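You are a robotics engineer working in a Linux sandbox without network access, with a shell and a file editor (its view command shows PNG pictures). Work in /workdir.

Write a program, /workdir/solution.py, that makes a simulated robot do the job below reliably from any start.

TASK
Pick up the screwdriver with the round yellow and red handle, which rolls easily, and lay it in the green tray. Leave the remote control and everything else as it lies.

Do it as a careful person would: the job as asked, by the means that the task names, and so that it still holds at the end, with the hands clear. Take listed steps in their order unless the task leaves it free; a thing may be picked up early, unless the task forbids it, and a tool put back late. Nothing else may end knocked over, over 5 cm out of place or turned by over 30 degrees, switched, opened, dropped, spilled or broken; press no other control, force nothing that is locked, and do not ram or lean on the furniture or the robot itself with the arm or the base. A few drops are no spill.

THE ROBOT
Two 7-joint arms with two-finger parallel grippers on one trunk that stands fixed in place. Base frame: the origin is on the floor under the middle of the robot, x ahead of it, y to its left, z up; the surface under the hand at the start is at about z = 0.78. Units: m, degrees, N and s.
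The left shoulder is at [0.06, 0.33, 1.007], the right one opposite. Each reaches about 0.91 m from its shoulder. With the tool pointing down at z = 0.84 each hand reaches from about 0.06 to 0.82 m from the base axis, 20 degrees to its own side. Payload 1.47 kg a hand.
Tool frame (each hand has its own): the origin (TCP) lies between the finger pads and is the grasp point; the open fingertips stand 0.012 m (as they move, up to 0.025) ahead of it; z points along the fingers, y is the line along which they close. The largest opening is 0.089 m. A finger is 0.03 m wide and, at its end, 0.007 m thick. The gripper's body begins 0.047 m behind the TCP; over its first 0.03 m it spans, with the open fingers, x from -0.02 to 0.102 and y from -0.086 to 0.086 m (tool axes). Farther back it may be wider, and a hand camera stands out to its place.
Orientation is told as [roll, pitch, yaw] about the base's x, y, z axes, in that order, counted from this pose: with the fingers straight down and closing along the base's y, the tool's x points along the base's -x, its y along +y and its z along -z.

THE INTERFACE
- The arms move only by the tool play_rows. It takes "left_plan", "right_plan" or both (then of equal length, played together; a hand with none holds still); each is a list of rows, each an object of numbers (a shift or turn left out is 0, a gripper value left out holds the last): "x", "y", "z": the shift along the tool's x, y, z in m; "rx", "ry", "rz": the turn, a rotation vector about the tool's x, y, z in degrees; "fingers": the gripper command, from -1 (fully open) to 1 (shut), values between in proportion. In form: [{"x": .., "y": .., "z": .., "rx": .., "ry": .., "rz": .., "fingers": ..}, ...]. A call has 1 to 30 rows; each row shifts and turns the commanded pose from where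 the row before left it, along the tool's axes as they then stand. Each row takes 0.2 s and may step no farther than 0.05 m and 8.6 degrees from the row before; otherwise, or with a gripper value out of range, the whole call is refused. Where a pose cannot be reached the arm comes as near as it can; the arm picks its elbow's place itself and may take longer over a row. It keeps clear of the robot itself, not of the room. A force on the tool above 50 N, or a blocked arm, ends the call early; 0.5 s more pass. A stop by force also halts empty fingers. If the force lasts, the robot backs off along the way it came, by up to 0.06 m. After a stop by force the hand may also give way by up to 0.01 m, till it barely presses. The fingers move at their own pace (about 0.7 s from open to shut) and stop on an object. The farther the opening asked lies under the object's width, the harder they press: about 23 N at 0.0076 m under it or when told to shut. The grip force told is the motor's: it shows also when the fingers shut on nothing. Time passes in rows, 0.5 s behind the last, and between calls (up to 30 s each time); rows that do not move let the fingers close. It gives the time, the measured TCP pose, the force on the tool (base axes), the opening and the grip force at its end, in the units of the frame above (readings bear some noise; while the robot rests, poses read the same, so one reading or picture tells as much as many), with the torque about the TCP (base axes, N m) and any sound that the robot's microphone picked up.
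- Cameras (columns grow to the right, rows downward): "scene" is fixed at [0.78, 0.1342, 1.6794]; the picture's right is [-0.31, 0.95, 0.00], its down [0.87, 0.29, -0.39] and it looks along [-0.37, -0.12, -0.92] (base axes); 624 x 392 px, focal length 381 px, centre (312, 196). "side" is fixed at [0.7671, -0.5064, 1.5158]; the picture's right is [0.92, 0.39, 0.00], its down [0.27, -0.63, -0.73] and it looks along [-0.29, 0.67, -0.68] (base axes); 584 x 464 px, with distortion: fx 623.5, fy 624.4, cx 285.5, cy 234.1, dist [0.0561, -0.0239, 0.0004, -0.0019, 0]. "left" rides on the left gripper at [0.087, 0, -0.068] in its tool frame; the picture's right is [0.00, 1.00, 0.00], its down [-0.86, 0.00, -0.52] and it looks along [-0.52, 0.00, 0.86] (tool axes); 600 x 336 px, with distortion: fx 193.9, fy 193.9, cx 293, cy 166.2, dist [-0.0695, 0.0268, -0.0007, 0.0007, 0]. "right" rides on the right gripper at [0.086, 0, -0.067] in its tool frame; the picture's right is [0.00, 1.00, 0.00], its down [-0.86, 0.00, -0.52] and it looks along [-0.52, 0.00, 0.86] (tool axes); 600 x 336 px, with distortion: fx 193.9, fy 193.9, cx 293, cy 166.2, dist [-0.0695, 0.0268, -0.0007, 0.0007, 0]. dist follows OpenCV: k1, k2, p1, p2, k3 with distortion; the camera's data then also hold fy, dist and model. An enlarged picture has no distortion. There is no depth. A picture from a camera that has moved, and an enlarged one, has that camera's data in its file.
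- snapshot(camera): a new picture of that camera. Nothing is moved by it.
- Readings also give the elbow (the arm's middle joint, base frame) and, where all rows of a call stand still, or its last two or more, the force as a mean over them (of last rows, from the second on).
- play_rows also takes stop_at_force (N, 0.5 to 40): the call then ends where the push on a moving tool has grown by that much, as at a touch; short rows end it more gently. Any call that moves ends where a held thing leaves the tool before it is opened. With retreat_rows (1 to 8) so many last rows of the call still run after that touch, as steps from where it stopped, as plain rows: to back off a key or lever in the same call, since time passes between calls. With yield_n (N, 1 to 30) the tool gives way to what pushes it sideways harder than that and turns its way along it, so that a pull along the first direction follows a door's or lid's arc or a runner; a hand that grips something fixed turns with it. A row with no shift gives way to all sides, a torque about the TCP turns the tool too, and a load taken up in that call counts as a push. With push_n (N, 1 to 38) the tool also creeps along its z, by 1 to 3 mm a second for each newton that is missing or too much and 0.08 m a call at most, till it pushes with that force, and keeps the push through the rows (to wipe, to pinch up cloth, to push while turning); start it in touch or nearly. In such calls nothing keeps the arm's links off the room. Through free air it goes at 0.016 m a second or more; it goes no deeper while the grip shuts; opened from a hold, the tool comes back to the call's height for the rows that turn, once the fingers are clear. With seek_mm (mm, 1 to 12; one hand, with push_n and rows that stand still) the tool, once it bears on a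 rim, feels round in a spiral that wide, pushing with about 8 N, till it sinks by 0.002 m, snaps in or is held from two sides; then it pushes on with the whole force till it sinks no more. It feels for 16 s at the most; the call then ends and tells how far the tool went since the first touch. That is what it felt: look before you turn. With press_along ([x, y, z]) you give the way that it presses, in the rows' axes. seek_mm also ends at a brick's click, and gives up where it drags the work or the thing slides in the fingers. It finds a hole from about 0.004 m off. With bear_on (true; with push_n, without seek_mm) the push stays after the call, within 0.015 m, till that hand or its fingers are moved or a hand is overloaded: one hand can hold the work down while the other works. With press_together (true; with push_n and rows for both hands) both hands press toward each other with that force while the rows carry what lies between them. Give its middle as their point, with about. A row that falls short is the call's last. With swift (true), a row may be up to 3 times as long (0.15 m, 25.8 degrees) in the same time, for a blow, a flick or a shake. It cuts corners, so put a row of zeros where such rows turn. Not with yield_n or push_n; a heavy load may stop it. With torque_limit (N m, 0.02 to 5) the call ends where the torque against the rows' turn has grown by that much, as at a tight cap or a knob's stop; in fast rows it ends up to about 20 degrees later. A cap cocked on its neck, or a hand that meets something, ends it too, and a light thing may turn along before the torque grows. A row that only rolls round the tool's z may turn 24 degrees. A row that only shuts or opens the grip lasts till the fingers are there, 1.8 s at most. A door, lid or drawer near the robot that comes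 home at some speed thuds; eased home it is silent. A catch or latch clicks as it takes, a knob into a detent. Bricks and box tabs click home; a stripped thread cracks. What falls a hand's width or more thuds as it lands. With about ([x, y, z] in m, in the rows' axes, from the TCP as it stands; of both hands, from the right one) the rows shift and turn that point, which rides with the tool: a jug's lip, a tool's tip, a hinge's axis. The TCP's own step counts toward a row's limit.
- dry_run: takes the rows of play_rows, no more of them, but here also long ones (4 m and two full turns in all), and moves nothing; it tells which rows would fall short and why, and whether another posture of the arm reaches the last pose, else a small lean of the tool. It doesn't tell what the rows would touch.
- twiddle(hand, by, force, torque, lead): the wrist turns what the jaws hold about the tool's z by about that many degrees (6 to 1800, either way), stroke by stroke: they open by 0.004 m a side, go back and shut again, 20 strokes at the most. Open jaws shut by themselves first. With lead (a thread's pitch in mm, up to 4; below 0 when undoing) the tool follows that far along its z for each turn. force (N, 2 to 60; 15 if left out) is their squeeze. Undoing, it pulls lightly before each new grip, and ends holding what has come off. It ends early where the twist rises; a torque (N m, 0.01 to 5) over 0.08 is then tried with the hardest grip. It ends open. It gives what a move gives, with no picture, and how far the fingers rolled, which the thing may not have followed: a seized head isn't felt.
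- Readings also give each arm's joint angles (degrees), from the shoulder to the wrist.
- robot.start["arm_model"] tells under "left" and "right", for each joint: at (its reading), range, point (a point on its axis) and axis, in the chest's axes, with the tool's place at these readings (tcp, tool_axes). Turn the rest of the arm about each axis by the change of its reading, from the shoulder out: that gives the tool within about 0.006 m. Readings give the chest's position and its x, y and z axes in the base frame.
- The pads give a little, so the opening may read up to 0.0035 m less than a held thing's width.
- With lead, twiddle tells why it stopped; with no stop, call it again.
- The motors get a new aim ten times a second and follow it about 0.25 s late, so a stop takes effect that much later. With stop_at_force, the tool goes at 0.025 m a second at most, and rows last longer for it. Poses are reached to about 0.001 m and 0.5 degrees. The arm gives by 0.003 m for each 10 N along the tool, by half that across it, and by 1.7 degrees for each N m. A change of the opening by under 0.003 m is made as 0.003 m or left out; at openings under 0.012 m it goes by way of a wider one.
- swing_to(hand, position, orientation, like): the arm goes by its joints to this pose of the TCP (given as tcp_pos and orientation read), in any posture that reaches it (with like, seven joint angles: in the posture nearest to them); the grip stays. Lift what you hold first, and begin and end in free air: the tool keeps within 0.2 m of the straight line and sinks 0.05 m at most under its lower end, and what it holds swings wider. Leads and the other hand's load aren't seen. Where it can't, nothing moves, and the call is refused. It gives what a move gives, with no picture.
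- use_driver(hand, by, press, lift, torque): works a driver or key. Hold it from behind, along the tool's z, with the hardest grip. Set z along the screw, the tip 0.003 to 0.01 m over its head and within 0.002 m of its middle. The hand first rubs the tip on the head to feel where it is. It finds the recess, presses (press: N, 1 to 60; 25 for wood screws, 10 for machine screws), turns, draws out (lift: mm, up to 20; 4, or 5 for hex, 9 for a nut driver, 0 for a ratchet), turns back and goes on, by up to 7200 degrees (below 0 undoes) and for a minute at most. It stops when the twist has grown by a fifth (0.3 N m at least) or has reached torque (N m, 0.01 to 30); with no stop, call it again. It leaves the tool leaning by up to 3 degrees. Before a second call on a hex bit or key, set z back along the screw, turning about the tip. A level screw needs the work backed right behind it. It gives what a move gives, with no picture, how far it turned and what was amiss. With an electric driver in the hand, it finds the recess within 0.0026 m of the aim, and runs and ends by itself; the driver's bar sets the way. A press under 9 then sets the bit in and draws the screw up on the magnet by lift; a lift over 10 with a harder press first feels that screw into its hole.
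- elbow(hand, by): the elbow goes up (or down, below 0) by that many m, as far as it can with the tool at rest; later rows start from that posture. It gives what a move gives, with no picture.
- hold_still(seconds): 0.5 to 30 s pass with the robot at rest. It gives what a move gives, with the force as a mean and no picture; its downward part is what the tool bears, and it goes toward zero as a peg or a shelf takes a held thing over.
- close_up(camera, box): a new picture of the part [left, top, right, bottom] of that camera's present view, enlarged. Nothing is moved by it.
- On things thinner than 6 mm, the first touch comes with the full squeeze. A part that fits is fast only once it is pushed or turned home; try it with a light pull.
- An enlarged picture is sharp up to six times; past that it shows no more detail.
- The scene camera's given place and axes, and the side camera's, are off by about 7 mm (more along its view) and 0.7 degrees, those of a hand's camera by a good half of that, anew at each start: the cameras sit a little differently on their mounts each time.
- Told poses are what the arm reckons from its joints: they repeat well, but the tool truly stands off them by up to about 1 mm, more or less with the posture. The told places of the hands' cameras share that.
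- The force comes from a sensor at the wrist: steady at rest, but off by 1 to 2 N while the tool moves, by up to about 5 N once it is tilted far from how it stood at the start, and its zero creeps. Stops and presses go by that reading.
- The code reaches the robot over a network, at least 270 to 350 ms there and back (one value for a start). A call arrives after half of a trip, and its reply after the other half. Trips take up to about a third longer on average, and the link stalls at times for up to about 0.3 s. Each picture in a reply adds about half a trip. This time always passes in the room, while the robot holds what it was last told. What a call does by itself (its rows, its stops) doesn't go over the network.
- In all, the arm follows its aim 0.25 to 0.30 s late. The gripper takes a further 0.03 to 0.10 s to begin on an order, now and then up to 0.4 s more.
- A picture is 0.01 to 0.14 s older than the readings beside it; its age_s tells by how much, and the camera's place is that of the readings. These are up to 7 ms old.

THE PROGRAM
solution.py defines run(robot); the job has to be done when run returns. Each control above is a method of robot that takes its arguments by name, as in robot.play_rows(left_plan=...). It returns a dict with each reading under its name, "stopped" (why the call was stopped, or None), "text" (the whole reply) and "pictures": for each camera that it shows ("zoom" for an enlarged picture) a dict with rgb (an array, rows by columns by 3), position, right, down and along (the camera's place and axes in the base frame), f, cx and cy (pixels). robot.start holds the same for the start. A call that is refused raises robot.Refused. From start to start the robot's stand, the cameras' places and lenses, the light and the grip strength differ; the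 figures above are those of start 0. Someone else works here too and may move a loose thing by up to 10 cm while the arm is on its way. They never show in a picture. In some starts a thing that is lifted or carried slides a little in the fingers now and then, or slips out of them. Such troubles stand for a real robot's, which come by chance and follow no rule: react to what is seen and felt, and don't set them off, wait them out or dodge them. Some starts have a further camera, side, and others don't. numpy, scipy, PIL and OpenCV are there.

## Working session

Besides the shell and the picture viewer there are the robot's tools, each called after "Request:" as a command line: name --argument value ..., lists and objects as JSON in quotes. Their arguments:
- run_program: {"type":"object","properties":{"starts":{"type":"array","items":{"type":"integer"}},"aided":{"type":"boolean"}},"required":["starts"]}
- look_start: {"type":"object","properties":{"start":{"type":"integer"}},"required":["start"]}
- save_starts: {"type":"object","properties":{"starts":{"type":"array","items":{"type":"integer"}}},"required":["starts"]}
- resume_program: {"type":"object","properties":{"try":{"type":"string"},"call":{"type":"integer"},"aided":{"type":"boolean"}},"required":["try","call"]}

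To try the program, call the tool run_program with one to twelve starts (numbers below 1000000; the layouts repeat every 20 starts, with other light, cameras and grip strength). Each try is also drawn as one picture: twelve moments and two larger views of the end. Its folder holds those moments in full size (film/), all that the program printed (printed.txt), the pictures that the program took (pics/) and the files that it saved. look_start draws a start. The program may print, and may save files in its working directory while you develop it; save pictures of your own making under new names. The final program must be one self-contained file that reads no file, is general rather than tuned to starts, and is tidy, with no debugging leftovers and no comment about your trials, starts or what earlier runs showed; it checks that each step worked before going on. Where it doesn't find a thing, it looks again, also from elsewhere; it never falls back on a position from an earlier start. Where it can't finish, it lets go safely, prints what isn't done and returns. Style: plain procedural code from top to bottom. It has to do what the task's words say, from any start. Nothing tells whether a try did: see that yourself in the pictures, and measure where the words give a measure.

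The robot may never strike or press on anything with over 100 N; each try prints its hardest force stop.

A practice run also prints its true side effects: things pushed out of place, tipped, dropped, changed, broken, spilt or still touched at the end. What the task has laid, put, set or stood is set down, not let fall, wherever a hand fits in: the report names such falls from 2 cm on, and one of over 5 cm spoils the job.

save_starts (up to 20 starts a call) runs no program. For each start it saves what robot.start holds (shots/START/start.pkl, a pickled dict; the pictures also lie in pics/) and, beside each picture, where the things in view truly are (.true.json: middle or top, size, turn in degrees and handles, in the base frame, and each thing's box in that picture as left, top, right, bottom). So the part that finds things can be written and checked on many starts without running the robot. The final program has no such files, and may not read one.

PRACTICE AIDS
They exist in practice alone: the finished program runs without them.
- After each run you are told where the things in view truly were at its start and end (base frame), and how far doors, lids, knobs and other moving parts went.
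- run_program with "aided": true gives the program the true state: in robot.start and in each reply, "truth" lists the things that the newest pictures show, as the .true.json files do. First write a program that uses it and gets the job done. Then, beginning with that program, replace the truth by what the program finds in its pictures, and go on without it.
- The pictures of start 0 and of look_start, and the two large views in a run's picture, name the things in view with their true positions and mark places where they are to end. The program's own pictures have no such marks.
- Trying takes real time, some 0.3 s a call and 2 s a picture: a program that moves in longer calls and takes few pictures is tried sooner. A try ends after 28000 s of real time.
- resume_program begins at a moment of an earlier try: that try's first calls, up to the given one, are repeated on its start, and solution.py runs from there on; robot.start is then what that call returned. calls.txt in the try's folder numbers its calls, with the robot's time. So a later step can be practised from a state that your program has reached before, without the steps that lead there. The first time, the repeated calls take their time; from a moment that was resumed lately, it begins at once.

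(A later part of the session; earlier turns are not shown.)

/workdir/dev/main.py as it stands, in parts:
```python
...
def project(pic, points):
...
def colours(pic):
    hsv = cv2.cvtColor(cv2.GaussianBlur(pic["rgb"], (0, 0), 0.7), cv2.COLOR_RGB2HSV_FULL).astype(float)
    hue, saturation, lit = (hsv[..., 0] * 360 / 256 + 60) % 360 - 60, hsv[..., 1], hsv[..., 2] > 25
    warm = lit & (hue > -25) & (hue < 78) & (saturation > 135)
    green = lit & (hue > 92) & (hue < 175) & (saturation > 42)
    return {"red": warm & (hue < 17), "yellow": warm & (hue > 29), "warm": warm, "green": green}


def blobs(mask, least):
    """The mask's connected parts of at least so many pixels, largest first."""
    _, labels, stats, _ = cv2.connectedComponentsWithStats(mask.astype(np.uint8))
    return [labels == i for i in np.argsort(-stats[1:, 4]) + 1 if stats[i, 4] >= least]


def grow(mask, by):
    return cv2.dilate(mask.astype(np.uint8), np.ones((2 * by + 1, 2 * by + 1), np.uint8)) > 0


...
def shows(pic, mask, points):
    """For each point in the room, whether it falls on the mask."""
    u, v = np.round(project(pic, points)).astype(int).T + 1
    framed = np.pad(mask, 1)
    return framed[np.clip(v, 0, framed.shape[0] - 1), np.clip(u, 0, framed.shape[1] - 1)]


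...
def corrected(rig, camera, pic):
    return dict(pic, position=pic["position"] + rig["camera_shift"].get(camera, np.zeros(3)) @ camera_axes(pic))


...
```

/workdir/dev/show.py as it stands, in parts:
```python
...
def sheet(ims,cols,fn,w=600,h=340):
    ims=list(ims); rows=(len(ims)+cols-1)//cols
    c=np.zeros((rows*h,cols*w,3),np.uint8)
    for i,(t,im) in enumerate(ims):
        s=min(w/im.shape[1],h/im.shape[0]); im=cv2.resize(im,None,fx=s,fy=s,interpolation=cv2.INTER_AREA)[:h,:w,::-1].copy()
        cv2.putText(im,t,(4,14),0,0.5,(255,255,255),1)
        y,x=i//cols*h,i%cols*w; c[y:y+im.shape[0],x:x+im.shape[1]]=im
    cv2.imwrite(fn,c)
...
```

```bash
cd /workdir && wc -l dev/main.py && cat dev/main.py
```

```text
590 dev/main.py
"""Picks up the yellow and red screwdriver and lays it in the green tray."""
import cv2
import numpy as np
from scipy.optimize import least_squares
from scipy.spatial.transform import Rotation

UP = np.array([0.0, 0.0, 1.0])
TABLE = 0.78

# The arms: which side each is on, and the wrist's place relative to the TCP and the shoulder.
SIDE = {"left": 1, "right": -1}
FINGERS_DOWN = np.diag([-1.0, 1.0, -1.0])
WRIST_BEHIND, WRIST_ASIDE, WRIST_REACH = 0.247, 0.076, 0.642

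# The fingers: their size, and how far their tips stand ahead of the TCP at each opening.
FULL_OPENING, FINGER_WIDTH, TIP_THICKNESS, FINGER_THICKNESS = 0.089, 0.031, 0.007, 0.015
TIPS_AHEAD = ([0.011, 0.022, 0.033, 0.045, 0.067, 0.089], [0.0253, 0.0252, 0.0247, 0.0235, 0.0196, 0.0125])
TIPS = max(TIPS_AHEAD[1])

# The screwdriver, measured from the handle's middle toward the blade, and the tray.
HANDLE_LENGTH, HANDLE_RADIUS, HANDLE_ROUNDING = 0.0895, 0.0105, 0.0073
HANDLE_PROFILE = ([-0.037, -0.025, -0.008, 0.005, 0.030, 0.036], [0.0098, 0.0102, 0.0104, 0.0100, 0.0097, 0.0106])
BLADE_END = 0.104
TRAY_FLOOR, TRAY_RIM, TRAY_WALL = TABLE + 0.003, TABLE + 0.04, 0.003

# The way of working. The tips stay this far above the handle's underside, and so off any keys beneath it.
TIP_CLEARANCE = 0.0035
GRASP_OPENING, NARROW_OPENING = 0.038, 0.027
GRASP_POINTS = (0.012, 0.03, -0.028, 0.043, -0.01)
VIEW_HEIGHT, TRAVEL_HEIGHT = TABLE + 0.11, TABLE + 0.18
ATTEMPTS = 14


# ---------------------------------------------------------------- geometry

def unit(vector):
    return vector / np.linalg.norm(vector, axis=-1, keepdims=True)


def turn(rotation_vector):
    return Rotation.from_rotvec(rotation_vector).as_matrix()


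def heading(yaw, pitch=0.0):
    return np.array([np.cos(yaw) * np.cos(pitch), np.sin(yaw) * np.cos(pitch), np.sin(pitch)])


def turn_between(one, other):
    return Rotation.align_vectors([other], [one])[0].as_matrix()


def camera_axes(pic):
    return np.array([pic["right"], pic["down"], pic["along"]])


def lens(pic):
    matrix = np.array([[pic["f"], 0, pic["cx"] - 0.5], [0, pic.get("fy", pic["f"]), pic["cy"] - 0.5], [0, 0, 1]])
    return matrix, np.array(pic.get("dist", np.zeros(5)), float)


def rays(pic, pixels):
    flat = cv2.undistortPoints(np.array(pixels, float).reshape(-1, 1, 2), *lens(pic)).reshape(-1, 2)
    return unit(np.c_[flat, np.ones(len(flat))] @ camera_axes(pic))


def on_level(pic, pixels, z):
    way = rays(pic, pixels)
    return pic["position"] + way * (z - pic["position"][2]) / np.minimum(way[:, 2:], -1e-3)


def project(pic, points):
    local = (np.reshape(points, (-1, 3)) - pic["position"]) @ camera_axes(pic).T
    x, y = (local[:, :2] / np.maximum(local[:, 2:], 1e-3)).T
    matrix, (k1, k2, p1, p2, k3) = lens(pic)
    r2 = np.minimum(x * x + y * y, 4.0)
    gain = 1 + r2 * (k1 + r2 * (k2 + r2 * k3))
    bent = np.c_[x * gain + 2 * p1 * x * y + p2 * (r2 + 2 * x * x), y * gain + 2 * p2 * x * y + p1 * (r2 + 2 * y * y)]
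    return bent * matrix.diagonal()[:2] + matrix[:2, 2]


# ---------------------------------------------------------------- reading pictures

def colours(pic):
    hsv = cv2.cvtColor(cv2.GaussianBlur(pic["rgb"], (0, 0), 0.7), cv2.COLOR_RGB2HSV_FULL).astype(float)
    hue, saturation, lit = (hsv[..., 0] * 360 / 256 + 60) % 360 - 60, hsv[..., 1], hsv[..., 2] > 25
    warm = lit & (hue > -25) & (hue < 78) & (saturation > 135)
    green = lit & (hue > 92) & (hue < 175) & (saturation > 42)
    return {"red": warm & (hue < 17), "yellow": warm & (hue > 29), "warm": warm, "green": green}


def blobs(mask, least):
    """The mask's connected parts of at least so many pixels, largest first."""
    _, labels, stats, _ = cv2.connectedComponentsWithStats(mask.astype(np.uint8))
    return [labels == i for i in np.argsort(-stats[1:, 4]) + 1 if stats[i, 4] >= least]


def grow(mask, by):
    return cv2.dilate(mask.astype(np.uint8), np.ones((2 * by + 1, 2 * by + 1), np.uint8)) > 0


def pixels_of(mask):
    return np.argwhere(mask)[:, ::-1]


def shows(pic, mask, points):
    """For each point in the room, whether it falls on the mask."""
    u, v = np.round(project(pic, points)).astype(int).T + 1
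    framed = np.pad(mask, 1)
    return framed[np.clip(v, 0, framed.shape[0] - 1), np.clip(u, 0, framed.shape[1] - 1)]


def sharp_outline(pic, mask):
    """Points on the mask's outline, each moved across it to where the warm colour fades fastest."""
    ring = max(cv2.findContours(mask.astype(np.uint8), cv2.RETR_EXTERNAL, cv2.CHAIN_APPROX_NONE)[0], key=len)[:, 0]
    outward = unit((np.roll(ring, -4, 0) - np.roll(ring, 4, 0))[:, ::-1] * [-1, 1] + 1e-6)
    steps = np.arange(-2.5, 4.6, 0.25)
    spots = (ring[:, None] + steps[:, None] * outward[:, None]).astype(np.float32)
    warmth = cv2.GaussianBlur(pic["rgb"][..., 0].astype(np.float32) - pic["rgb"][..., 2], (0, 0), 0.7)
    across = cv2.remap(warmth, spots[..., 0], spots[..., 1], cv2.INTER_CUBIC)
    points = ring + steps[2:-2][(across[:, :-4] - across[:, 4:]).argmax(1)][:, None] * outward
    in_frame = ((ring > 4) & (ring < np.array(mask.shape[::-1]) - 5)).all(1)
    return points[in_frame][::max(1, len(ring) // 150)]


def spot_handle(pic, z):
    """The red and the yellow patch that together look most like the handle lying at height z."""
    found = colours(pic)
    least = (0.008 * pic["f"] / (pic["position"][2] - z)) ** 2
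    bodies = blobs(found["yellow"], least)
    best, best_misfit = None, 0.6
    for cap in blobs(found["red"], least):
        beside = grow(cap, 3)
        for body in (body for body in bodies if (body & beside).any()):
            back, front = (on_level(pic, pixels_of(part), z) for part in (cap, body))
            axis = unit(front.mean(0) - back.mean(0))
            sizes = [np.ptp(np.percentile(part @ way, [2, 98]))
                     for way in (axis, np.cross(UP, axis)) for part in (back, front)]
            ratios = np.log(np.maximum(sizes, 1e-4) / [0.038, 0.048, 0.02, 0.02])
            misfit = np.abs(ratios - ratios.mean()).max() + 0.7 * abs(ratios.mean())
            if misfit < best_misfit:
                mask = cap | body | (found["warm"] & beside & grow(body, 3))
                best, best_misfit = (np.vstack([back, front]).mean(0), axis, mask), misfit
    if best is None:
        return None
    middle, axis, mask = best
    outline = sharp_outline(pic, mask)
    if len(outline) < 20:
        return None
    spots = on_level(pic, outline, z) - middle
    off_shaft = (spots @ axis < 0.02) | (np.abs(spots @ np.cross(UP, axis)) > 0.0065)
    return {"middle": middle, "axis": axis, "eye": pic["position"], "rays": rays(pic, outline[off_shaft])}


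def outline_gaps(view, middle, axis):
    """By how much each ray of a view's outline misses the surface of a handle in this pose."""
    way, eye = view["rays"], view["eye"] - middle
    slant, core = way @ axis, HANDLE_LENGTH / 2 - HANDLE_ROUNDING
    nearest = np.clip((eye @ axis - slant * (way @ eye)) / np.maximum(1 - slant ** 2, 1e-3), -core, core)
    depths = (nearest * slant - way @ eye)[:, None] + np.linspace(-0.005, 0.005, 11)
    points = eye + depths[..., None] * way[:, None]
    along = points @ axis
    radial = np.linalg.norm(points - along[..., None] * axis, axis=-1)
    past_end, past_side = np.abs(along) - core, radial - np.interp(along, *HANDLE_PROFILE) + HANDLE_ROUNDING
    gaps = np.hypot(past_end.clip(0), past_side.clip(0)) + np.maximum(past_end, past_side).clip(None, 0)
    return (gaps.min(1) - HANDLE_ROUNDING) * np.linalg.norm(view["eye"] - view["middle"]) / np.linalg.norm(eye)


def fit_handle(views):
    """The handle's pose that explains the outlines, which may be partly hidden. None where the views disagree."""
    def gaps(x):
        return [outline_gaps(view, x[:3], heading(*x[3:])) for view in views]

    x = np.r_[views[-1]["middle"], np.arctan2(views[-1]["axis"][1], views[-1]["axis"][0]), 0.0]
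    for loss, scale in (("soft_l1", 0.002), ("cauchy", 0.0005)):
        x = least_squares(lambda x: np.concatenate(gaps(x)), x, loss=loss, f_scale=scale,
                          x_scale=[0.01, 0.01, 0.01, 0.2, 0.2], max_nfev=40).x
    fitting = [np.mean(np.abs(gap) < 0.0008) for gap in gaps(x)]
    if min(fitting) < 0.35 or np.mean(fitting) < 0.62 or x[2] < TABLE + HANDLE_RADIUS - 0.004:
        return None
    return {"middle": x[:3], "axis": heading(*x[3:])}


def fingertip_pixel(pic, expected):
    """The middle of a dark fingertip's upper edge in front of the green tray, near the expected pixel."""
    mm = pic["f"] / 115
    rgb = cv2.GaussianBlur(pic["rgb"].astype(np.float32), (0, 0), 0.6)
    green = rgb[..., 1] - (rgb[..., 0] + rgb[..., 2]) / 2
    tip = expected
    for half, level in ((16 * mm, 0.25), (4 * mm, 0.5)):
        left, top = np.maximum(tip - half, 0).astype(int)
        patch = green[top:int(tip[1] + half), left:int(tip[0] + half)]
        ground, dark = np.median(patch[:5]), np.percentile(patch, 4)
        fine = cv2.resize(patch, None, fx=4, fy=4, interpolation=cv2.INTER_LINEAR)
        fingers = [blob for blob in blobs(fine < dark + level * (ground - dark), (4 * 3 * mm) ** 2) if not blob[0].any()]
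        if ground - dark < 12 or not fingers:
            return None
        edge = np.argmax(fingers[0].sum(1) > 4 * 2.5 * mm)
        column = pixels_of(fingers[0][:edge + int(4 * 0.6 * mm)])[:, 0].mean()
        tip = np.array([left + (column + 0.5) / 4 - 0.5, top + edge / 4 - 0.5])
    return tip


# ---------------------------------------------------------------- moving

def tool_pose(rig, hand):
    angles = Rotation.from_euler("xyz", rig["now"][hand + "_orientation"], degrees=True)
    return np.array(rig["now"][hand + "_tcp_pos"], float), angles.as_matrix() @ FINGERS_DOWN


def shoulder(rig, hand):
    start = rig["robot"].start
    return start["chest position"] + np.array(start["arm_model"][hand]["point"][0]) @ np.array(start["chest axes"])


def pointing_down(yaw):
    return turn(yaw * UP) @ FINGERS_DOWN


def tool_yaw(hand, axes):
    """The tool's yaw, counted the way round in which this hand's wrist has room to turn."""
    yaw = np.arctan2(-axes[0, 1], axes[1, 1])
    return SIDE[hand] * ((SIDE[hand] * yaw + np.pi / 3) % (2 * np.pi) - np.pi / 3)


def lean_to_reach(rig, hand, position, axes):
    """These tool axes, leaned outward by as little as lets the arm reach the position."""
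    way = position - shoulder(rig, hand)
    out = unit(way * [1, 1, 0])
    for angle in np.radians(np.arange(0, 45, 0.5)):
        leaned = turn(angle * np.cross(out, UP)) @ axes
        ahead = leaned[:, 2]
        if np.linalg.norm(way - WRIST_BEHIND * ahead - WRIST_ASIDE * unit(out - (out @ ahead) * ahead)) <= WRIST_REACH:
            break
    return leaned


def move(rig, hand, position, axes=None, step=0.035, **options):
    """Goes straight to a pose, with these options of play_rows. Tells whether it got there."""
    here, present = tool_pose(rig, hand)
    ends = [present, present if axes is None else axes]
    yaws = np.array([tool_yaw(hand, end) for end in ends])
    leans = np.array([Rotation.from_matrix(end @ pointing_down(yaw).T).as_rotvec() for end, yaw in zip(ends, yaws)])
    swing = np.degrees(np.ptp(yaws) + np.linalg.norm(leans[1] - leans[0]))
    count = int(max(np.linalg.norm(position - here) / step, swing / 7)) + 1
    rows = []
    for share in np.linspace(0, 1, count + 1)[1:]:
        following = turn([1 - share, share] @ leans) @ pointing_down([1 - share, share] @ yaws)
        shift = present.T @ (position - here) / count
        rotation = Rotation.from_matrix(present.T @ following).as_rotvec(degrees=True)
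        rows.append(dict(zip(("x", "y", "z", "rx", "ry", "rz"), np.r_[shift, rotation].tolist())))
        present = following
    for first in range(0, count, 30):
        rig["now"] = rig["robot"].play_rows(**{hand + "_plan": rows[first:first + 30]}, **options)
        if rig["now"]["stopped"]:
            return False
    return np.linalg.norm(tool_pose(rig, hand)[0] - position) < 0.005


def reach(rig, hand, position, axes, step=0.035):
    return move(rig, hand, position, lean_to_reach(rig, hand, position, axes), step)


def rise(rig, hand, height):
    """Draws the fingers straight back from whatever is between them, then goes up to the height."""
    here, axes = tool_pose(rig, hand)
    if here[2] < VIEW_HEIGHT - 0.02:
        move(rig, hand, here - 0.035 * axes[:, 2], step=0.01)
    if here[2] < height - 0.005:
        reach(rig, hand, np.r_[tool_pose(rig, hand)[0][:2], height], pointing_down(tool_yaw(hand, axes)))


def park(rig, hand):
    rise(rig, hand, TRAVEL_HEIGHT)
    spot = np.array([0.38, 0.33 * SIDE[hand], TABLE + 0.28])
    return np.linalg.norm(tool_pose(rig, hand)[0] - spot) < 0.01 or move(rig, hand, spot, FINGERS_DOWN)


def set_opening(rig, hand, opening):
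    rig["now"] = rig["robot"].play_rows(**{hand + "_plan": [{"fingers": 1 - 2 * opening / FULL_OPENING}]})


def holds(rig, hand):
    return 0.014 < rig["now"][hand + "_width"] < 0.026 and rig["now"][hand + "_grasp_force"] > 5


# ---------------------------------------------------------------- looking

def corrected(rig, camera, pic):
    return dict(pic, position=pic["position"] + rig["camera_shift"].get(camera, np.zeros(3)) @ camera_axes(pic))


def look(rig, camera):
    return corrected(rig, camera, rig["robot"].snapshot(camera=camera)["pictures"][camera])


def look_closer(rig, camera, pic, points, margin):
    """An enlarged picture of the points and what lies within the margin (m) round them."""
    pixels = project(pic, points)
    border = margin * pic["f"] / np.linalg.norm(np.mean(points, 0) - pic["position"])
    size = np.array(pic["rgb"].shape[1::-1])
    corner = np.clip(pixels.min(0) - border, 0, size - 20)
    box = np.r_[corner, np.clip(pixels.max(0) + border, corner + 20, size)]
    return corrected(rig, camera, rig["robot"].close_up(camera=camera, box=box.astype(int).tolist())["pictures"]["zoom"])


def cameras(rig, first):
    return sorted(rig["robot"].start["pictures"], key=lambda camera: (camera not in first, camera in SIDE))


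def see_handle(rig, camera, z=TABLE + 0.02):
    pic = look(rig, camera)
    rough = spot_handle(pic, z)
    if rough is None:
        return None
    ends = rough["middle"] + np.outer([-0.5, 0.5], rough["axis"]) * HANDLE_LENGTH
    return spot_handle(look_closer(rig, camera, pic, ends, 0.025), z)


def find_handle(rig, first=()):
    for camera in cameras(rig, first):
        handle = see_handle(rig, camera)
        if handle:
            return handle
    return None


def find_tray(rig, first=()):
    """The tray's middle, long axis and size, from the ground that the cameras show covered in green."""
    cell = 0.002
    x, y = np.meshgrid(np.arange(0.1, 1.0, cell), np.arange(-0.6, 0.6, cell))
    covered, tray = np.zeros(x.shape, bool), None
    for camera in cameras(rig, first):
        pic = look(rig, camera)
        green = colours(pic)["green"]
        levels = [shows(pic, green, np.stack([x, y, np.full_like(x, z)], -1)) for z in (TRAY_FLOOR, TRAY_RIM)]
        covered |= grow(~grow(~np.all(levels, 0).reshape(x.shape), 4), 4)
        for patch in blobs(covered, 0.012 / cell ** 2)[:1]:
            middle, size, angle = cv2.minAreaRect(np.c_[x[patch], y[patch]].astype(np.float32))
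            axis = heading(np.radians(angle + 90 * (size[1] > size[0])))
            tray = {"middle": np.r_[middle, TRAY_FLOOR], "axis": axis, "size": np.sort(size)[::-1] + cell}
            if patch.sum() * cell ** 2 > 0.042:
                return tray
    return tray if tray and (tray["size"] > [0.19, 0.1]).all() else None


def search(rig, find, first=()):
    """Looks with every camera, then with the arms out of the way, then with each hand over the bench."""
    found = find(rig, first)
    if not found:
        for hand in SIDE:
            park(rig, hand)
        found = find(rig)
    for hand in SIDE:
        for x, y in ((0.42, 0.05), (0.58, 0.08), (0.6, 0.3)):
            if not found:
                reach(rig, hand, np.array([x, y * SIDE[hand], TRAVEL_HEIGHT + 0.04]), pointing_down(SIDE[hand] * np.pi / 2))
                found = find(rig, [hand])
                if found or y > 0.2:
                    park(rig, hand)
    return found


def survey_tray(rig, hand, tray):
    """The tray as the hand's camera sees it from above."""
    axes = across_to(hand, tray["axis"])
    spot = np.r_[(tray["middle"] + 0.03 * axes[:, 0])[:2], TRAVEL_HEIGHT]
    return reach(rig, hand, spot, axes) and find_tray(rig, [hand])


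def calibrate_camera(rig, hand, tray):
    """Finds how the hand's camera sits on its mount, from where it sees the fingertips over the tray."""
    set_opening(rig, hand, 0.062)
    axes = across_to(hand, tray["axis"])
    if not reach(rig, hand, np.r_[(tray["middle"] + 0.03 * axes[:, 0])[:2], TRAY_RIM + 0.04], axes):
        return False
    tcp, axes = tool_pose(rig, hand)
    opening = rig["now"][hand + "_width"]
    ahead = np.interp(opening, *TIPS_AHEAD) - 0.0014
    tips = tcp + np.array([[FINGER_WIDTH / 2, side * (opening / 2 + 0.0047), ahead] for side in (-1, 1)]) @ axes.T
    pic = look_closer(rig, hand, look(rig, hand), tips, 0.022)
    pixels = [fingertip_pixel(pic, expected) for expected in project(pic, tips)]
    if any(pixel is None for pixel in pixels):
        return False
    across = np.array([np.eye(3) - np.outer(way, way) for way in rays(pic, pixels)])
    eye = np.linalg.solve(across.sum(0), across[0] @ tips[0] + across[1] @ tips[1])
    if np.linalg.norm(across[0] @ (eye - tips[0])) > 0.0006 or np.linalg.norm(eye - pic["position"]) > 0.022:
        return False
    rig["camera_shift"][hand] = camera_axes(pic) @ (eye - pic["position"])
    return True


# ---------------------------------------------------------------- the job's steps

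def across_to(hand, axis, near=None):
    """Tool axes with the fingers down and closing across the axis, at the yaw nearest to the one given."""
    near = SIDE[hand] * np.radians(105) if near is None else near
    yaw = near + (np.arctan2(axis[1], axis[0]) - near + np.pi / 2) % np.pi - np.pi / 2
    return pointing_down(yaw)


def choose_hand(rig, handle, present):
    """The hand nearer to the handle, unless the present one reaches it as well."""
    above = handle["middle"] + 0.05 * UP
    if present and -lean_to_reach(rig, present, above, FINGERS_DOWN)[2, 2] > np.cos(np.radians(3)):
        return present
    return min(SIDE, key=lambda hand: np.linalg.norm(above - shoulder(rig, hand)))


def view_handle(rig, hand, rough):
    """Views of the handle from side by side, or None where it isn't where it was thought to be."""
    axes = across_to(hand, rough["axis"])
    inward = axes[:, 1] * np.sign(axes[:, 1] @ (shoulder(rig, hand) - rough["middle"]))
    views = []
    for aside in (0.045, 0.0, -0.045):
        spot = np.r_[(rough["middle"] - 0.04 * axes[:, 0] + aside * inward)[:2], VIEW_HEIGHT]
        view = reach(rig, hand, spot, axes) and see_handle(rig, hand)
        if view:
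            if np.linalg.norm(view["middle"] - rough["middle"]) > 0.035:
                return None
            views.append(view)
            rough = view
    return views if len(views) > 1 else None


def grasp_pose(rig, hand, handle, along):
    """The pose in which the fingers reach round the handle but stay above what it lies on."""
    axis = handle["axis"]
    point = handle["middle"] + along * axis
    level = across_to(hand, axis, tool_yaw(hand, tool_pose(rig, hand)[1]))
    aligned = turn_between(unit(axis * [1, 1, 0]), axis) @ level
    axes = lean_to_reach(rig, hand, point + 0.05 * UP, aligned)
    down = axes.T @ aligned[:, 2]
    corner = abs(down[0]) * FINGER_WIDTH / 2 + abs(down[1]) * (GRASP_OPENING / 2 + TIP_THICKNESS)
    past_axis = max((HANDLE_RADIUS - TIP_CLEARANCE - corner) / down[2], 0.0025)
    return point + (past_axis - TIPS) * axes[:, 2], axes


def nearest_wall(tray, point):
    """How far the point is from the tray's wall (below 0 inside the tray), and the way that leads away from it."""
    ways = np.array([tray["axis"], np.cross(UP, tray["axis"])])
    local = ways @ (point - tray["middle"])
    beyond = np.abs(local) - tray["size"] / 2
    side = beyond.argmax()
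    return beyond[side], ways[side] * np.sign(local[side] * beyond[side])


def roll_away(rig, hand, point, away, gap, wanted):
    """Rolls the handle some way from the tray's wall, under the shut fingertips."""
    lead = max(FINGER_WIDTH / 2 + 0.003 - max(gap - 0.002, HANDLE_RADIUS), -0.005)
    stroke = 2 * min(FINGER_WIDTH / 2 - 0.002 - lead, wanted)
    top = point + lead * away + (HANDLE_RADIUS + TIPS) * UP
    set_opening(rig, hand, 0.0)
    if reach(rig, hand, np.r_[top[:2], VIEW_HEIGHT], across_to(hand, away, SIDE[hand] * np.pi / 4)):
        if move(rig, hand, top + 0.003 * UP, step=0.005, stop_at_force=2.5):
            move(rig, hand, top - 0.003 * UP, step=0.001, stop_at_force=2)
            move(rig, hand, tool_pose(rig, hand)[0] + stroke * away, step=0.002, push_n=3)
        rise(rig, hand, VIEW_HEIGHT)


def make_room(rig, hand, handle, along, tray):
    """Narrows the opening where room is short, or else rolls the handle. Tells whether it still lies as measured."""
    point = handle["middle"] + along * handle["axis"]
    beyond, away = nearest_wall(tray, point)
    gap = max(beyond, -beyond - TRAY_WALL)
    beside_wall = abs(away @ handle["axis"]) < 0.7 and point[2] < TRAY_FLOOR + HANDLE_RADIUS + 0.006
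    room = gap - FINGER_THICKNESS - 0.002 if beside_wall else np.inf
    if room < NARROW_OPENING / 2:
        roll_away(rig, hand, point, away, gap, NARROW_OPENING / 2 - room + 0.003)
        return False
    if room < GRASP_OPENING / 2 + 0.002 or rig["blocked"]:
        set_opening(rig, hand, NARROW_OPENING)
    return True


def pick_up(rig, hand, rough, tray):
    """Measures the handle from above and grips it. Gives its pose, or None with the hand left empty."""
    set_opening(rig, hand, GRASP_OPENING)
    along = GRASP_POINTS[rig["blocked"] % len(GRASP_POINTS)]
    views = view_handle(rig, hand, rough)
    handle = views and fit_handle(views)
    if not (handle and make_room(rig, hand, handle, along, tray)):
        return None
    position, axes = grasp_pose(rig, hand, handle, along)
    above = position - max(0.032, TRAY_RIM + TIPS + 0.008 - position[2]) * axes[:, 2]
    if not move(rig, hand, above, axes, step=0.02):
        rig["blocked"] += 1
        return None
    view = see_handle(rig, hand, handle["middle"][2])
    first, handle = handle, view and fit_handle(views + [view])
    if not handle or np.linalg.norm(handle["middle"] - first["middle"]) > 0.003:
        return None
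    position, axes = grasp_pose(rig, hand, handle, along)
    for short, step in ((0.007, 0.004), (0.002, 0.0015), (0.0, 0.001)):
        if not move(rig, hand, position - short * axes[:, 2], axes, step=step, stop_at_force=2.5):
            rig["blocked"] += 1
            return None
    pic = look(rig, hand)
    spine = handle["middle"] + np.outer(np.linspace(-0.04, 0.04, 20), handle["axis"])
    if shows(pic, colours(pic)["warm"], spine).mean() < 0.7:
        return None
    set_opening(rig, hand, 0.0)
    return handle if holds(rig, hand) else None


def lower(rig, hand, height):
    """Lowers the held screwdriver till it bears on something. Tells whether the TCP came to about that height."""
    position = np.r_[tool_pose(rig, hand)[0][:2], height]
    move(rig, hand, position + 0.01 * UP, step=0.005, stop_at_force=3)
    if holds(rig, hand):
        move(rig, hand, position - 0.005 * UP, step=0.002, stop_at_force=4)
    return holds(rig, hand) and tool_pose(rig, hand)[0][2] < height + 0.018


def lay_in_tray(rig, hand, handle, tray):
    """Carries the gripped screwdriver just over the tray's rim and lowers it. Tells whether it is down in there."""
    tcp, axes = tool_pose(rig, hand)
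    centre = axes.T @ (handle["middle"] + (BLADE_END - HANDLE_LENGTH / 2) / 2 * handle["axis"] - tcp)
    lying = axes.T @ handle["axis"]
    height = max(TRAY_RIM + HANDLE_RADIUS + 0.012, handle["middle"][2] + 0.025)
    for _ in range(5):
        tcp, axes = tool_pose(rig, hand)
        here, direction = tcp + axes @ centre, unit(axes @ lying * [1, 1, 0])
        axes = turn_between(axes @ lying, direction) @ axes
        if here[2] < height - 0.005 and holds(rig, hand):
            reach(rig, hand, np.r_[here[:2], height] - axes @ centre, axes, step=0.012)
        axes = turn_between(direction, tray["axis"] * np.sign(tray["axis"] @ direction)) @ axes
        above = np.r_[tray["middle"][:2], height] - axes @ centre
        arrived = holds(rig, hand) and move(rig, hand, above, axes, step=0.025)
        if not holds(rig, hand):
            return False
        aimed, tray = tray, find_tray(rig, SIDE) or tray
        unmoved = np.linalg.norm(tray["middle"] - aimed["middle"]) < 0.025 and abs(tray["axis"] @ aimed["axis"]) > 0.9
        if arrived and unmoved and lower(rig, hand, above[2] - height + TRAY_FLOOR + HANDLE_RADIUS):
            return True
        if not arrived:
            height += 0.02
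    return False


def let_go(rig, hand, resting):
    """Parts shut fingers, first lowering what they hold unless it rests already, and draws the hand back."""
    if holds(rig, hand) and not resting:
        lower(rig, hand, TRAY_FLOOR + TIPS + TIP_CLEARANCE)
    if rig["now"][hand + "_width"] < NARROW_OPENING - 0.002:
        set_opening(rig, hand, GRASP_OPENING if resting else NARROW_OPENING)
    rise(rig, hand, TRAVEL_HEIGHT)


def lies_in_tray(handle, tray):
    ends = handle["middle"] + np.outer([-HANDLE_LENGTH / 2, BLADE_END], handle["axis"])
    return all(nearest_wall(tray, end)[0] < 0 for end in ends)


def do_job(rig):
    """Looks, picks up and lays down till the screwdriver is seen in the tray. Gives what isn't done, if anything."""
    hand, laid, tries_in_tray = None, False, 0
    for attempts_left in range(ATTEMPTS, -1, -1):
        handle = search(rig, find_handle, [hand])
        if not handle:
            return "the screwdriver was not found"
        tray = search(rig, find_tray, [hand])
        if not tray:
            return "the tray was not found"
        if lies_in_tray(handle, tray):
            if laid or tries_in_tray == 5 or not attempts_left:
                return None
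            tries_in_tray += 1
        if not attempts_left:
            return "the screwdriver could not be brought into the tray"
        hand = choose_hand(rig, handle, hand)
        park(rig, "left" if hand == "right" else "right")
        tray = survey_tray(rig, hand, tray)
        ready = tray and (hand in rig["camera_shift"] or calibrate_camera(rig, hand, tray))
        rise(rig, hand, VIEW_HEIGHT + 0.02)
        gripped = ready and pick_up(rig, hand, handle, tray)
        laid = gripped and lay_in_tray(rig, hand, gripped, tray)
        let_go(rig, hand, laid)


def run(robot):
    rig = {"robot": robot, "now": robot.start, "camera_shift": {}, "blocked": 0}
    try:
        undone = do_job(rig)
    except robot.Refused as refusal:
        undone = f"the robot refused a step ({refusal})"
    for hand in SIDE:
        if holds(rig, hand):
            let_go(rig, hand, False)
        park(rig, hand)
    print(f"Not done: {undone}." if undone else "The screwdriver lies in the tray.")
```

```bash
cd /workdir; ls; ls runs | tail -30; cat dev/shim.py; cat dev/mkdrop2.py
```

```text
dev
pics
runs
shots
solution.py
start0
007_start0
007_start1
007_start2
007_start3
007_start4
007_start5
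007_start6
007_start7
008_start3
008_start4
008_start5
008_start6
009_start0
010_start4
010_start5
010_start6
011_start10
011_start11
011_start12
011_start13
011_start14
011_start8
011_start9
012_start11
012_start15
012_start16
012_start17
012_start18
012_start19
012_start9


# ---- development wrapper
import pickle, time, traceback
_run = run
def run(robot):
    log = [("start", {}, robot.start)]
    truth = {}
    def note(r):
        for t in r.get("truth", []):
            if "size" in t and "centre" in t and "cell" not in t["name"]:
                old = truth.get(t["name"])
                if old and (np.abs(np.subtract(old["centre"], t["centre"])).max() > 0.0025 or abs(old["yaw"] - t["yaw"]) > 1 or abs(old["tilt"] - t["tilt"]) > 1):
                    if "screwdriver" not in t["name"] or not state["held"]:
                        print("  T", t["name"][-11:], t["centre"], t["yaw"], t["tilt"])
                truth[t["name"]] = t
    state = {"held": False}
    note(robot.start)
    class Shim:
        start = robot.start
        Refused = robot.Refused
        def __getattr__(self, name):
            def call(**kw):
                r = getattr(robot, name)(**kw)
                log.append((name, kw, r))
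                if "left_width" in r:
                    state["held"] = any(r[h + "_grasp_force"] > 5 and r[h + "_width"] > 0.005 for h in SIDE)
                    if r["stopped"] and "changed by as much" not in r["stopped"]: print("  stop", len(log) - 1, r["stopped"][:150])
                    for l in r["text"].split("\n"):
                        if "sound" in l or "heard" in l: print("  ", len(log) - 1, l[:100])
                note(r)
                return r
            return call
    g = globals()
    def wrap(name, show):
        f = g[name]
        def w(*a, **k):
            out = f(*a, **k)
            log.append(("fn:" + name, {}, {"out": out if not isinstance(out, list) else None}))
            s = show(out, a)
            if s: print(name, s)
            return out
        g[name] = w
    def hs(o, a):
        if not o: return "None"
        s = "%s pitch %.1f" % (np.round(o["middle"], 4), np.degrees(np.arcsin(o["axis"][2])))
        t = truth.get("yellow and red screwdriver")
        if t:
            s += " err %s" % np.round(1000 * (o["middle"] + 0.0293 * o["axis"] - t["centre"]), 1)
        return s
    saved = dict(g)
    wrap("fit_handle", lambda o, a: hs(o, a) if not o or len(a[0]) > 3 else None)
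    wrap("find_handle", lambda o, a: None if o else "None")
    wrap("view_handle", lambda o, a: None if o else "None")
    wrap("find_tray", lambda o, a: "None" if not o else None)
    wrap("calibrate_camera", lambda o, a: "%s %s" % (a[1], np.round(1000 * a[0]["camera_shift"].get(a[1], np.nan), 1)))
    wrap("roll_away", lambda o, a: "gap %.4f wanted %.4f" % a[4:6])
    wrap("survey_tray", lambda o, a: o and "%s %s" % (np.round(o["middle"][:2], 3), np.round(o["size"], 3)))
    wrap("pick_up", lambda o, a: "%s z %s w %s" % (bool(o), a[0]["now"][a[1] + "_tcp_pos"][2], a[0]["now"][a[1] + "_width"]))
    wrap("lay_in_tray", lambda o, a: "%s %s w %s" % (o, a[0]["now"][a[1] + "_tcp_pos"], a[0]["now"][a[1] + "_width"]))
    try:
        _run(Shim())
    finally:
        g.update(saved)
        pickle.dump(log, open("log.pkl", "wb"))
import pickle, sys
table = {}
for a in sys.argv[1:]:
    s, f = a.split(':')
    st = pickle.load(open('shots/%s/start.pkl' % s, 'rb'))
    table[tuple(round(float(v), 3) for v in st['left_tcp_pos'])] = f
code = '''

# ---- practice only: drop in motion (a number: the row), or stale positions (h: handle, t: tray)
CASES = %r
def case(rig):
    return CASES[min(CASES, key=lambda k: np.linalg.norm(np.subtract(k, rig["robot"].start["left_tcp_pos"])))]
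_move, _find_handle, _survey_tray, _lay = move, find_handle, survey_tray, lay_in_tray
def move(rig, hand, position, axes=None, step=0.035, **options):
    if case(rig).isdigit() and not rig.get("dropped") and holds(rig, hand) and step == 0.025:
        rig["dropped"] = True
        robot, row = rig["robot"], int(case(rig))
        class Cut:
            def play_rows(self, **kw):
                rows = kw[hand + "_plan"][:row + 3]
                rows[row]["fingers"] = 0.2
                return robot.play_rows(**{hand + "_plan": rows})
        rig["robot"] = Cut()
        _move(rig, hand, position, axes, step)
        rig["robot"] = robot
        set_opening(rig, hand, 0.0)
        print("DROP", row, rig["now"][hand + "_tcp_pos"])
        return False
    return _move(rig, hand, position, axes, step, **options)
def find_handle(rig, first=()):
    found = _find_handle(rig, first)
    if case(rig) == "h" and not rig.get("stale"):
        rig["stale"] = True
        found["middle"] = found["middle"] + [-0.06, -0.08, 0]
    return found
def lay_in_tray(rig, hand, handle, tray):
    if case(rig) in "ht":
        tray = dict(tray, middle=tray["middle"] + ([0.07, 0.07, 0] if case(rig) == "t" else [-0.03, -0.09, 0]))
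    return _lay(rig, hand, handle, tray)
''' % table
open('solution.py', 'w').write(open('dev/main.py').read() + code + open('dev/shim.py').read())
```

```bash
cd /workdir && cp dev/main.py solution.py && cp dev/main.py dev/main_v4.py && cat runs/012_start19/printed.txt | head -80; cat dev/show.py; ls runs/012_start19 | head; cat dev/t14.py
```

```text
survey_tray [ 0.374 -0.05 ] [0.262 0.198]
calibrate_camera right [-3.4  0.2 -1.3]
fit_handle [ 0.6453 -0.0211  0.8076] pitch -0.5 err [-0.5  0.1 -0.7]
pick_up True z 0.8263 w 0.0208
  T screwdriver [0.451, -0.036, 0.794] -92.0 0
DROP 7 [0.3988, -0.0619, 0.8609]
lay_in_tray False [0.3988, -0.0619, 0.8609] w 0.0
survey_tray [ 0.375 -0.052] [0.266 0.212]
roll_away gap 0.0281 wanted 0.0054
pick_up False z 0.8896 w 0.0
survey_tray [ 0.376 -0.052] [0.266 0.21 ]
roll_away gap 0.0272 wanted 0.0063
pick_up False z 0.8902 w 0.0
survey_tray [ 0.376 -0.052] [0.266 0.21 ]
roll_away gap 0.0268 wanted 0.0067
pick_up False z 0.8907 w 0.0
survey_tray [ 0.376 -0.052] [0.266 0.21 ]
roll_away gap 0.0264 wanted 0.0071
pick_up False z 0.89 w 0.0
survey_tray [ 0.376 -0.052] [0.266 0.21 ]
roll_away gap 0.0264 wanted 0.0071
pick_up False z 0.8897 w 0.0
The screwdriver lies in the tray.
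import pickle, sys, numpy as np, cv2
def pics(run):
    out=[]
    for name,kw,r in pickle.load(open(run+'/log.pkl','rb')):
        if name=='start': continue
        for c,p in r.get('pictures',{}).items(): out.append((name,p,r))
    return out
def sheet(ims,cols,fn,w=600,h=340):
    ims=list(ims); rows=(len(ims)+cols-1)//cols
    c=np.zeros((rows*h,cols*w,3),np.uint8)
    for i,(t,im) in enumerate(ims):
        s=min(w/im.shape[1],h/im.shape[0]); im=cv2.resize(im,None,fx=s,fy=s,interpolation=cv2.INTER_AREA)[:h,:w,::-1].copy()
        cv2.putText(im,t,(4,14),0,0.5,(255,255,255),1)
        y,x=i//cols*h,i%cols*w; c[y:y+im.shape[0],x:x+im.shape[1]]=im
    cv2.imwrite(fn,c)
if __name__=='__main__':
    sheet([(n,p['rgb']) for n,p,r in pics(sys.argv[1])],3,'dev/v.png',500,280)
calls.txt
film
film.png
log.pkl
pics
printed.txt
solution.py
import pickle, glob, sys, numpy as np
sys.path.insert(0,'dev')
import main as m
import importlib
for run in sorted(glob.glob('runs/005*')+glob.glob('runs/006*')+glob.glob('runs/007*')):
    log=pickle.load(open(run+'/log.pkl','rb'))
    txt=open(run+'/printed.txt').read()
    line=[l for l in txt.split('\n') if l.startswith('calibrate')][0]
    hand=line.split()[1]; shift=np.array(line[line.index('[')+1:line.index(']')].split(),float)/1000
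    tr=[t for t in log[0][2]['truth'] if t['name']=='ready tray' and 'centre' in t][0]
    r=[l[2] for l in log if l[0]=='snapshot' and l[1]['camera']==hand][0]
    class R:
        start={'pictures':{hand:None}}
        def snapshot(self,camera): return r
    t=m.find_tray({'robot':R(),'camera_shift':{hand:shift}},[hand])
    print(run[5:],hand[0],np.round(1000*(t['middle'][:2]-tr['centre'][:2]),1),round(1000*t['length'],1),round(1000*t['width'],1),round(np.degrees(np.arctan2(t['axis'][1],t['axis'][0]))%180,1))
print(tr)
```

```bash
cd /workdir && cat > dev/t17.py <<'E'
import pickle, sys, numpy as np, cv2
sys.path.insert(0,'dev')
import main as m, show
log=pickle.load(open('runs/012_start19/log.pkl','rb'))
idx=[i for i,l in enumerate(log) if l[0]=='fn:survey_tray']
ims=[]
for k in idx[:3]:
    j=k-2
    print(k,[ (l[0],l[1].get('camera')) for l in log[k-5:k+1]])
    p=log[j][2]['pictures']['right']
    if k!=idx[0]: p=m.corrected({'camera_shift':{'right':np.array([-3.4,.2,-1.3])/1000}},'right',p)
    g=m.colours(p)['green']
    im=p['rgb'].copy()
    t=log[k][2]['out']
    for z in (m.TRAY_FLOOR,m.TRAY_RIM):
        c=np.array([[.37+a*.1,-.05+b*.13,z] for a,b in ((1,1),(1,-1),(-1,-1),(-1,1),(1,1))])
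        pts=np.vstack([np.linspace(c[i],c[i+1],30) for i in range(4)])
        for u,v in m.project(p,pts): cv2.circle(im,(int(u),int(v)),1,(255,0,255),-1)
    ims+= [('rgb',im),('green',np.repeat(g[...,None],3,2).astype(np.uint8)*255)]
    print(t)
show.sheet(ims,2,'dev/v.png')
E
python dev/t17.py
```

```text
10 [('fn:find_tray', None), ('play_rows', None), ('play_rows', None), ('snapshot', 'right'), ('fn:find_tray', None), ('fn:survey_tray', None)]
{'middle': array([ 0.37400001, -0.05000003,  0.783     ]), 'axis': array([6.123234e-17, 1.000000e+00, 0.000000e+00]), 'size': array([0.26199993, 0.19799998])}
57 [('fn:find_tray', None), ('play_rows', None), ('snapshot', 'right'), ('snapshot', 'scene'), ('fn:find_tray', None), ('fn:survey_tray', None)]Traceback (most recent call last):
  File "/workdir/dev/t17.py", line 10, in <module>
    p=log[j][2]['pictures']['right']
      ~~~~~~~~~~~~~~~~~~~~~^^^^^^^^^
KeyError: 'right'
```

View /workdir/dev/v.png

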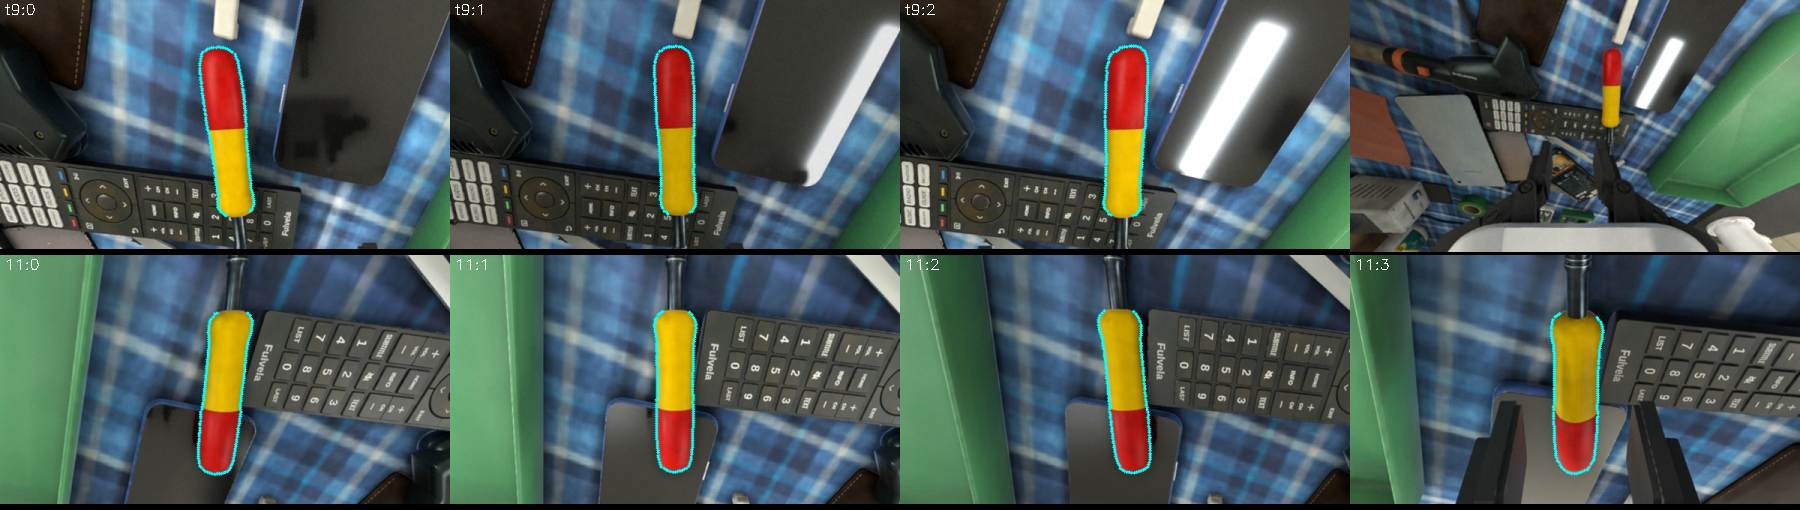

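```bash
cd /workdir && cat > dev/t17.py <<'E'
import pickle, sys, glob, numpy as np, cv2
sys.path.insert(0,'dev')
import main as m, show
cell=0.002
x, y = np.meshgrid(np.arange(0.1, 1.0, cell), np.arange(-0.6, 0.6, cell))
def one(pic):
    green=m.colours(pic)['green']
    levels=[m.shows(pic,green,np.stack([x,y,np.full_like(x,z)],-1)) for z in (m.TRAY_FLOOR,m.TRAY_RIM)]
    cov=m.grow(~m.grow(~np.all(levels,0).reshape(x.shape),4),4)
    for patch in m.blobs(cov,0.012/cell**2)[:1]:
        pts=np.c_[x[patch],y[patch]].astype(np.float32)
        mid,size,ang=cv2.minAreaRect(pts)
        return patch.sum()*cell**2, cv2.contourArea(cv2.convexHull(pts)), np.array(mid), np.sort(size)[::-1]+cell, ang
rows=[]
for run in sorted(glob.glob('runs/01[012]*')):
    log=pickle.load(open(run+'/log.pkl','rb'))
    tr=[t for t in log[0][2]['truth'] if t['name']=='ready tray' and 'centre' in t][0]
    for k,l in enumerate(log):
        if l[0]=='fn:find_tray':
            j=k-1
            while log[j-1][0]=='snapshot': j-=1
            kind='survey' if k+1<len(log) and log[k+1][0]=='fn:survey_tray' else 'other'
            for q in range(j,k):
                if log[q][0]!='snapshot': continue
                c=log[q][1]['camera']; o=one(log[q][2]['pictures'][c])
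                if o: rows.append((run[5:],kind,c,q-j,o[0],o[1],np.round(1000*(o[2]-tr['centre'][:2])),np.round(1000*o[3]),o[4]))
pickle.dump(rows,open('dev/rows.pkl','wb'))
for kind in ('survey','other'):
  for cams in (('left','right'),('scene',),('side',)):
    R=[r for r in rows if r[1]==kind and r[2] in cams]
    if not R: continue
    print(kind,cams,len(R))
    R.sort(key=lambda r:r[5])
    for r in R[::max(1,len(R)//10)]: print('   ',r[0],r[2],r[3],'area %.4f hull %.4f'%r[4:6],r[6],r[7],round(r[8]%90,1))
print([ (r[0],round(r[4],4),round(r[5],4),r[6],r[7]) for r in rows if r[1]=='survey' and r[2] in m.SIDE and r[4]<0.044])
E
python dev/t17.py
```

```text
Traceback (most recent call last):
  File "/workdir/dev/t17.py", line 17, in <module>
    tr=[t for t in log[0][2]['truth'] if t['name']=='ready tray' and 'centre' in t][0]
       ~~~~~~~~~~~~~~~~~~~~~~~~~~~~~~~~~~~~~~~~~~~~~~~~~~~~~~~~~~~~~~~~~~~~~~~~~~~~^^^
IndexError: list index out of range
```

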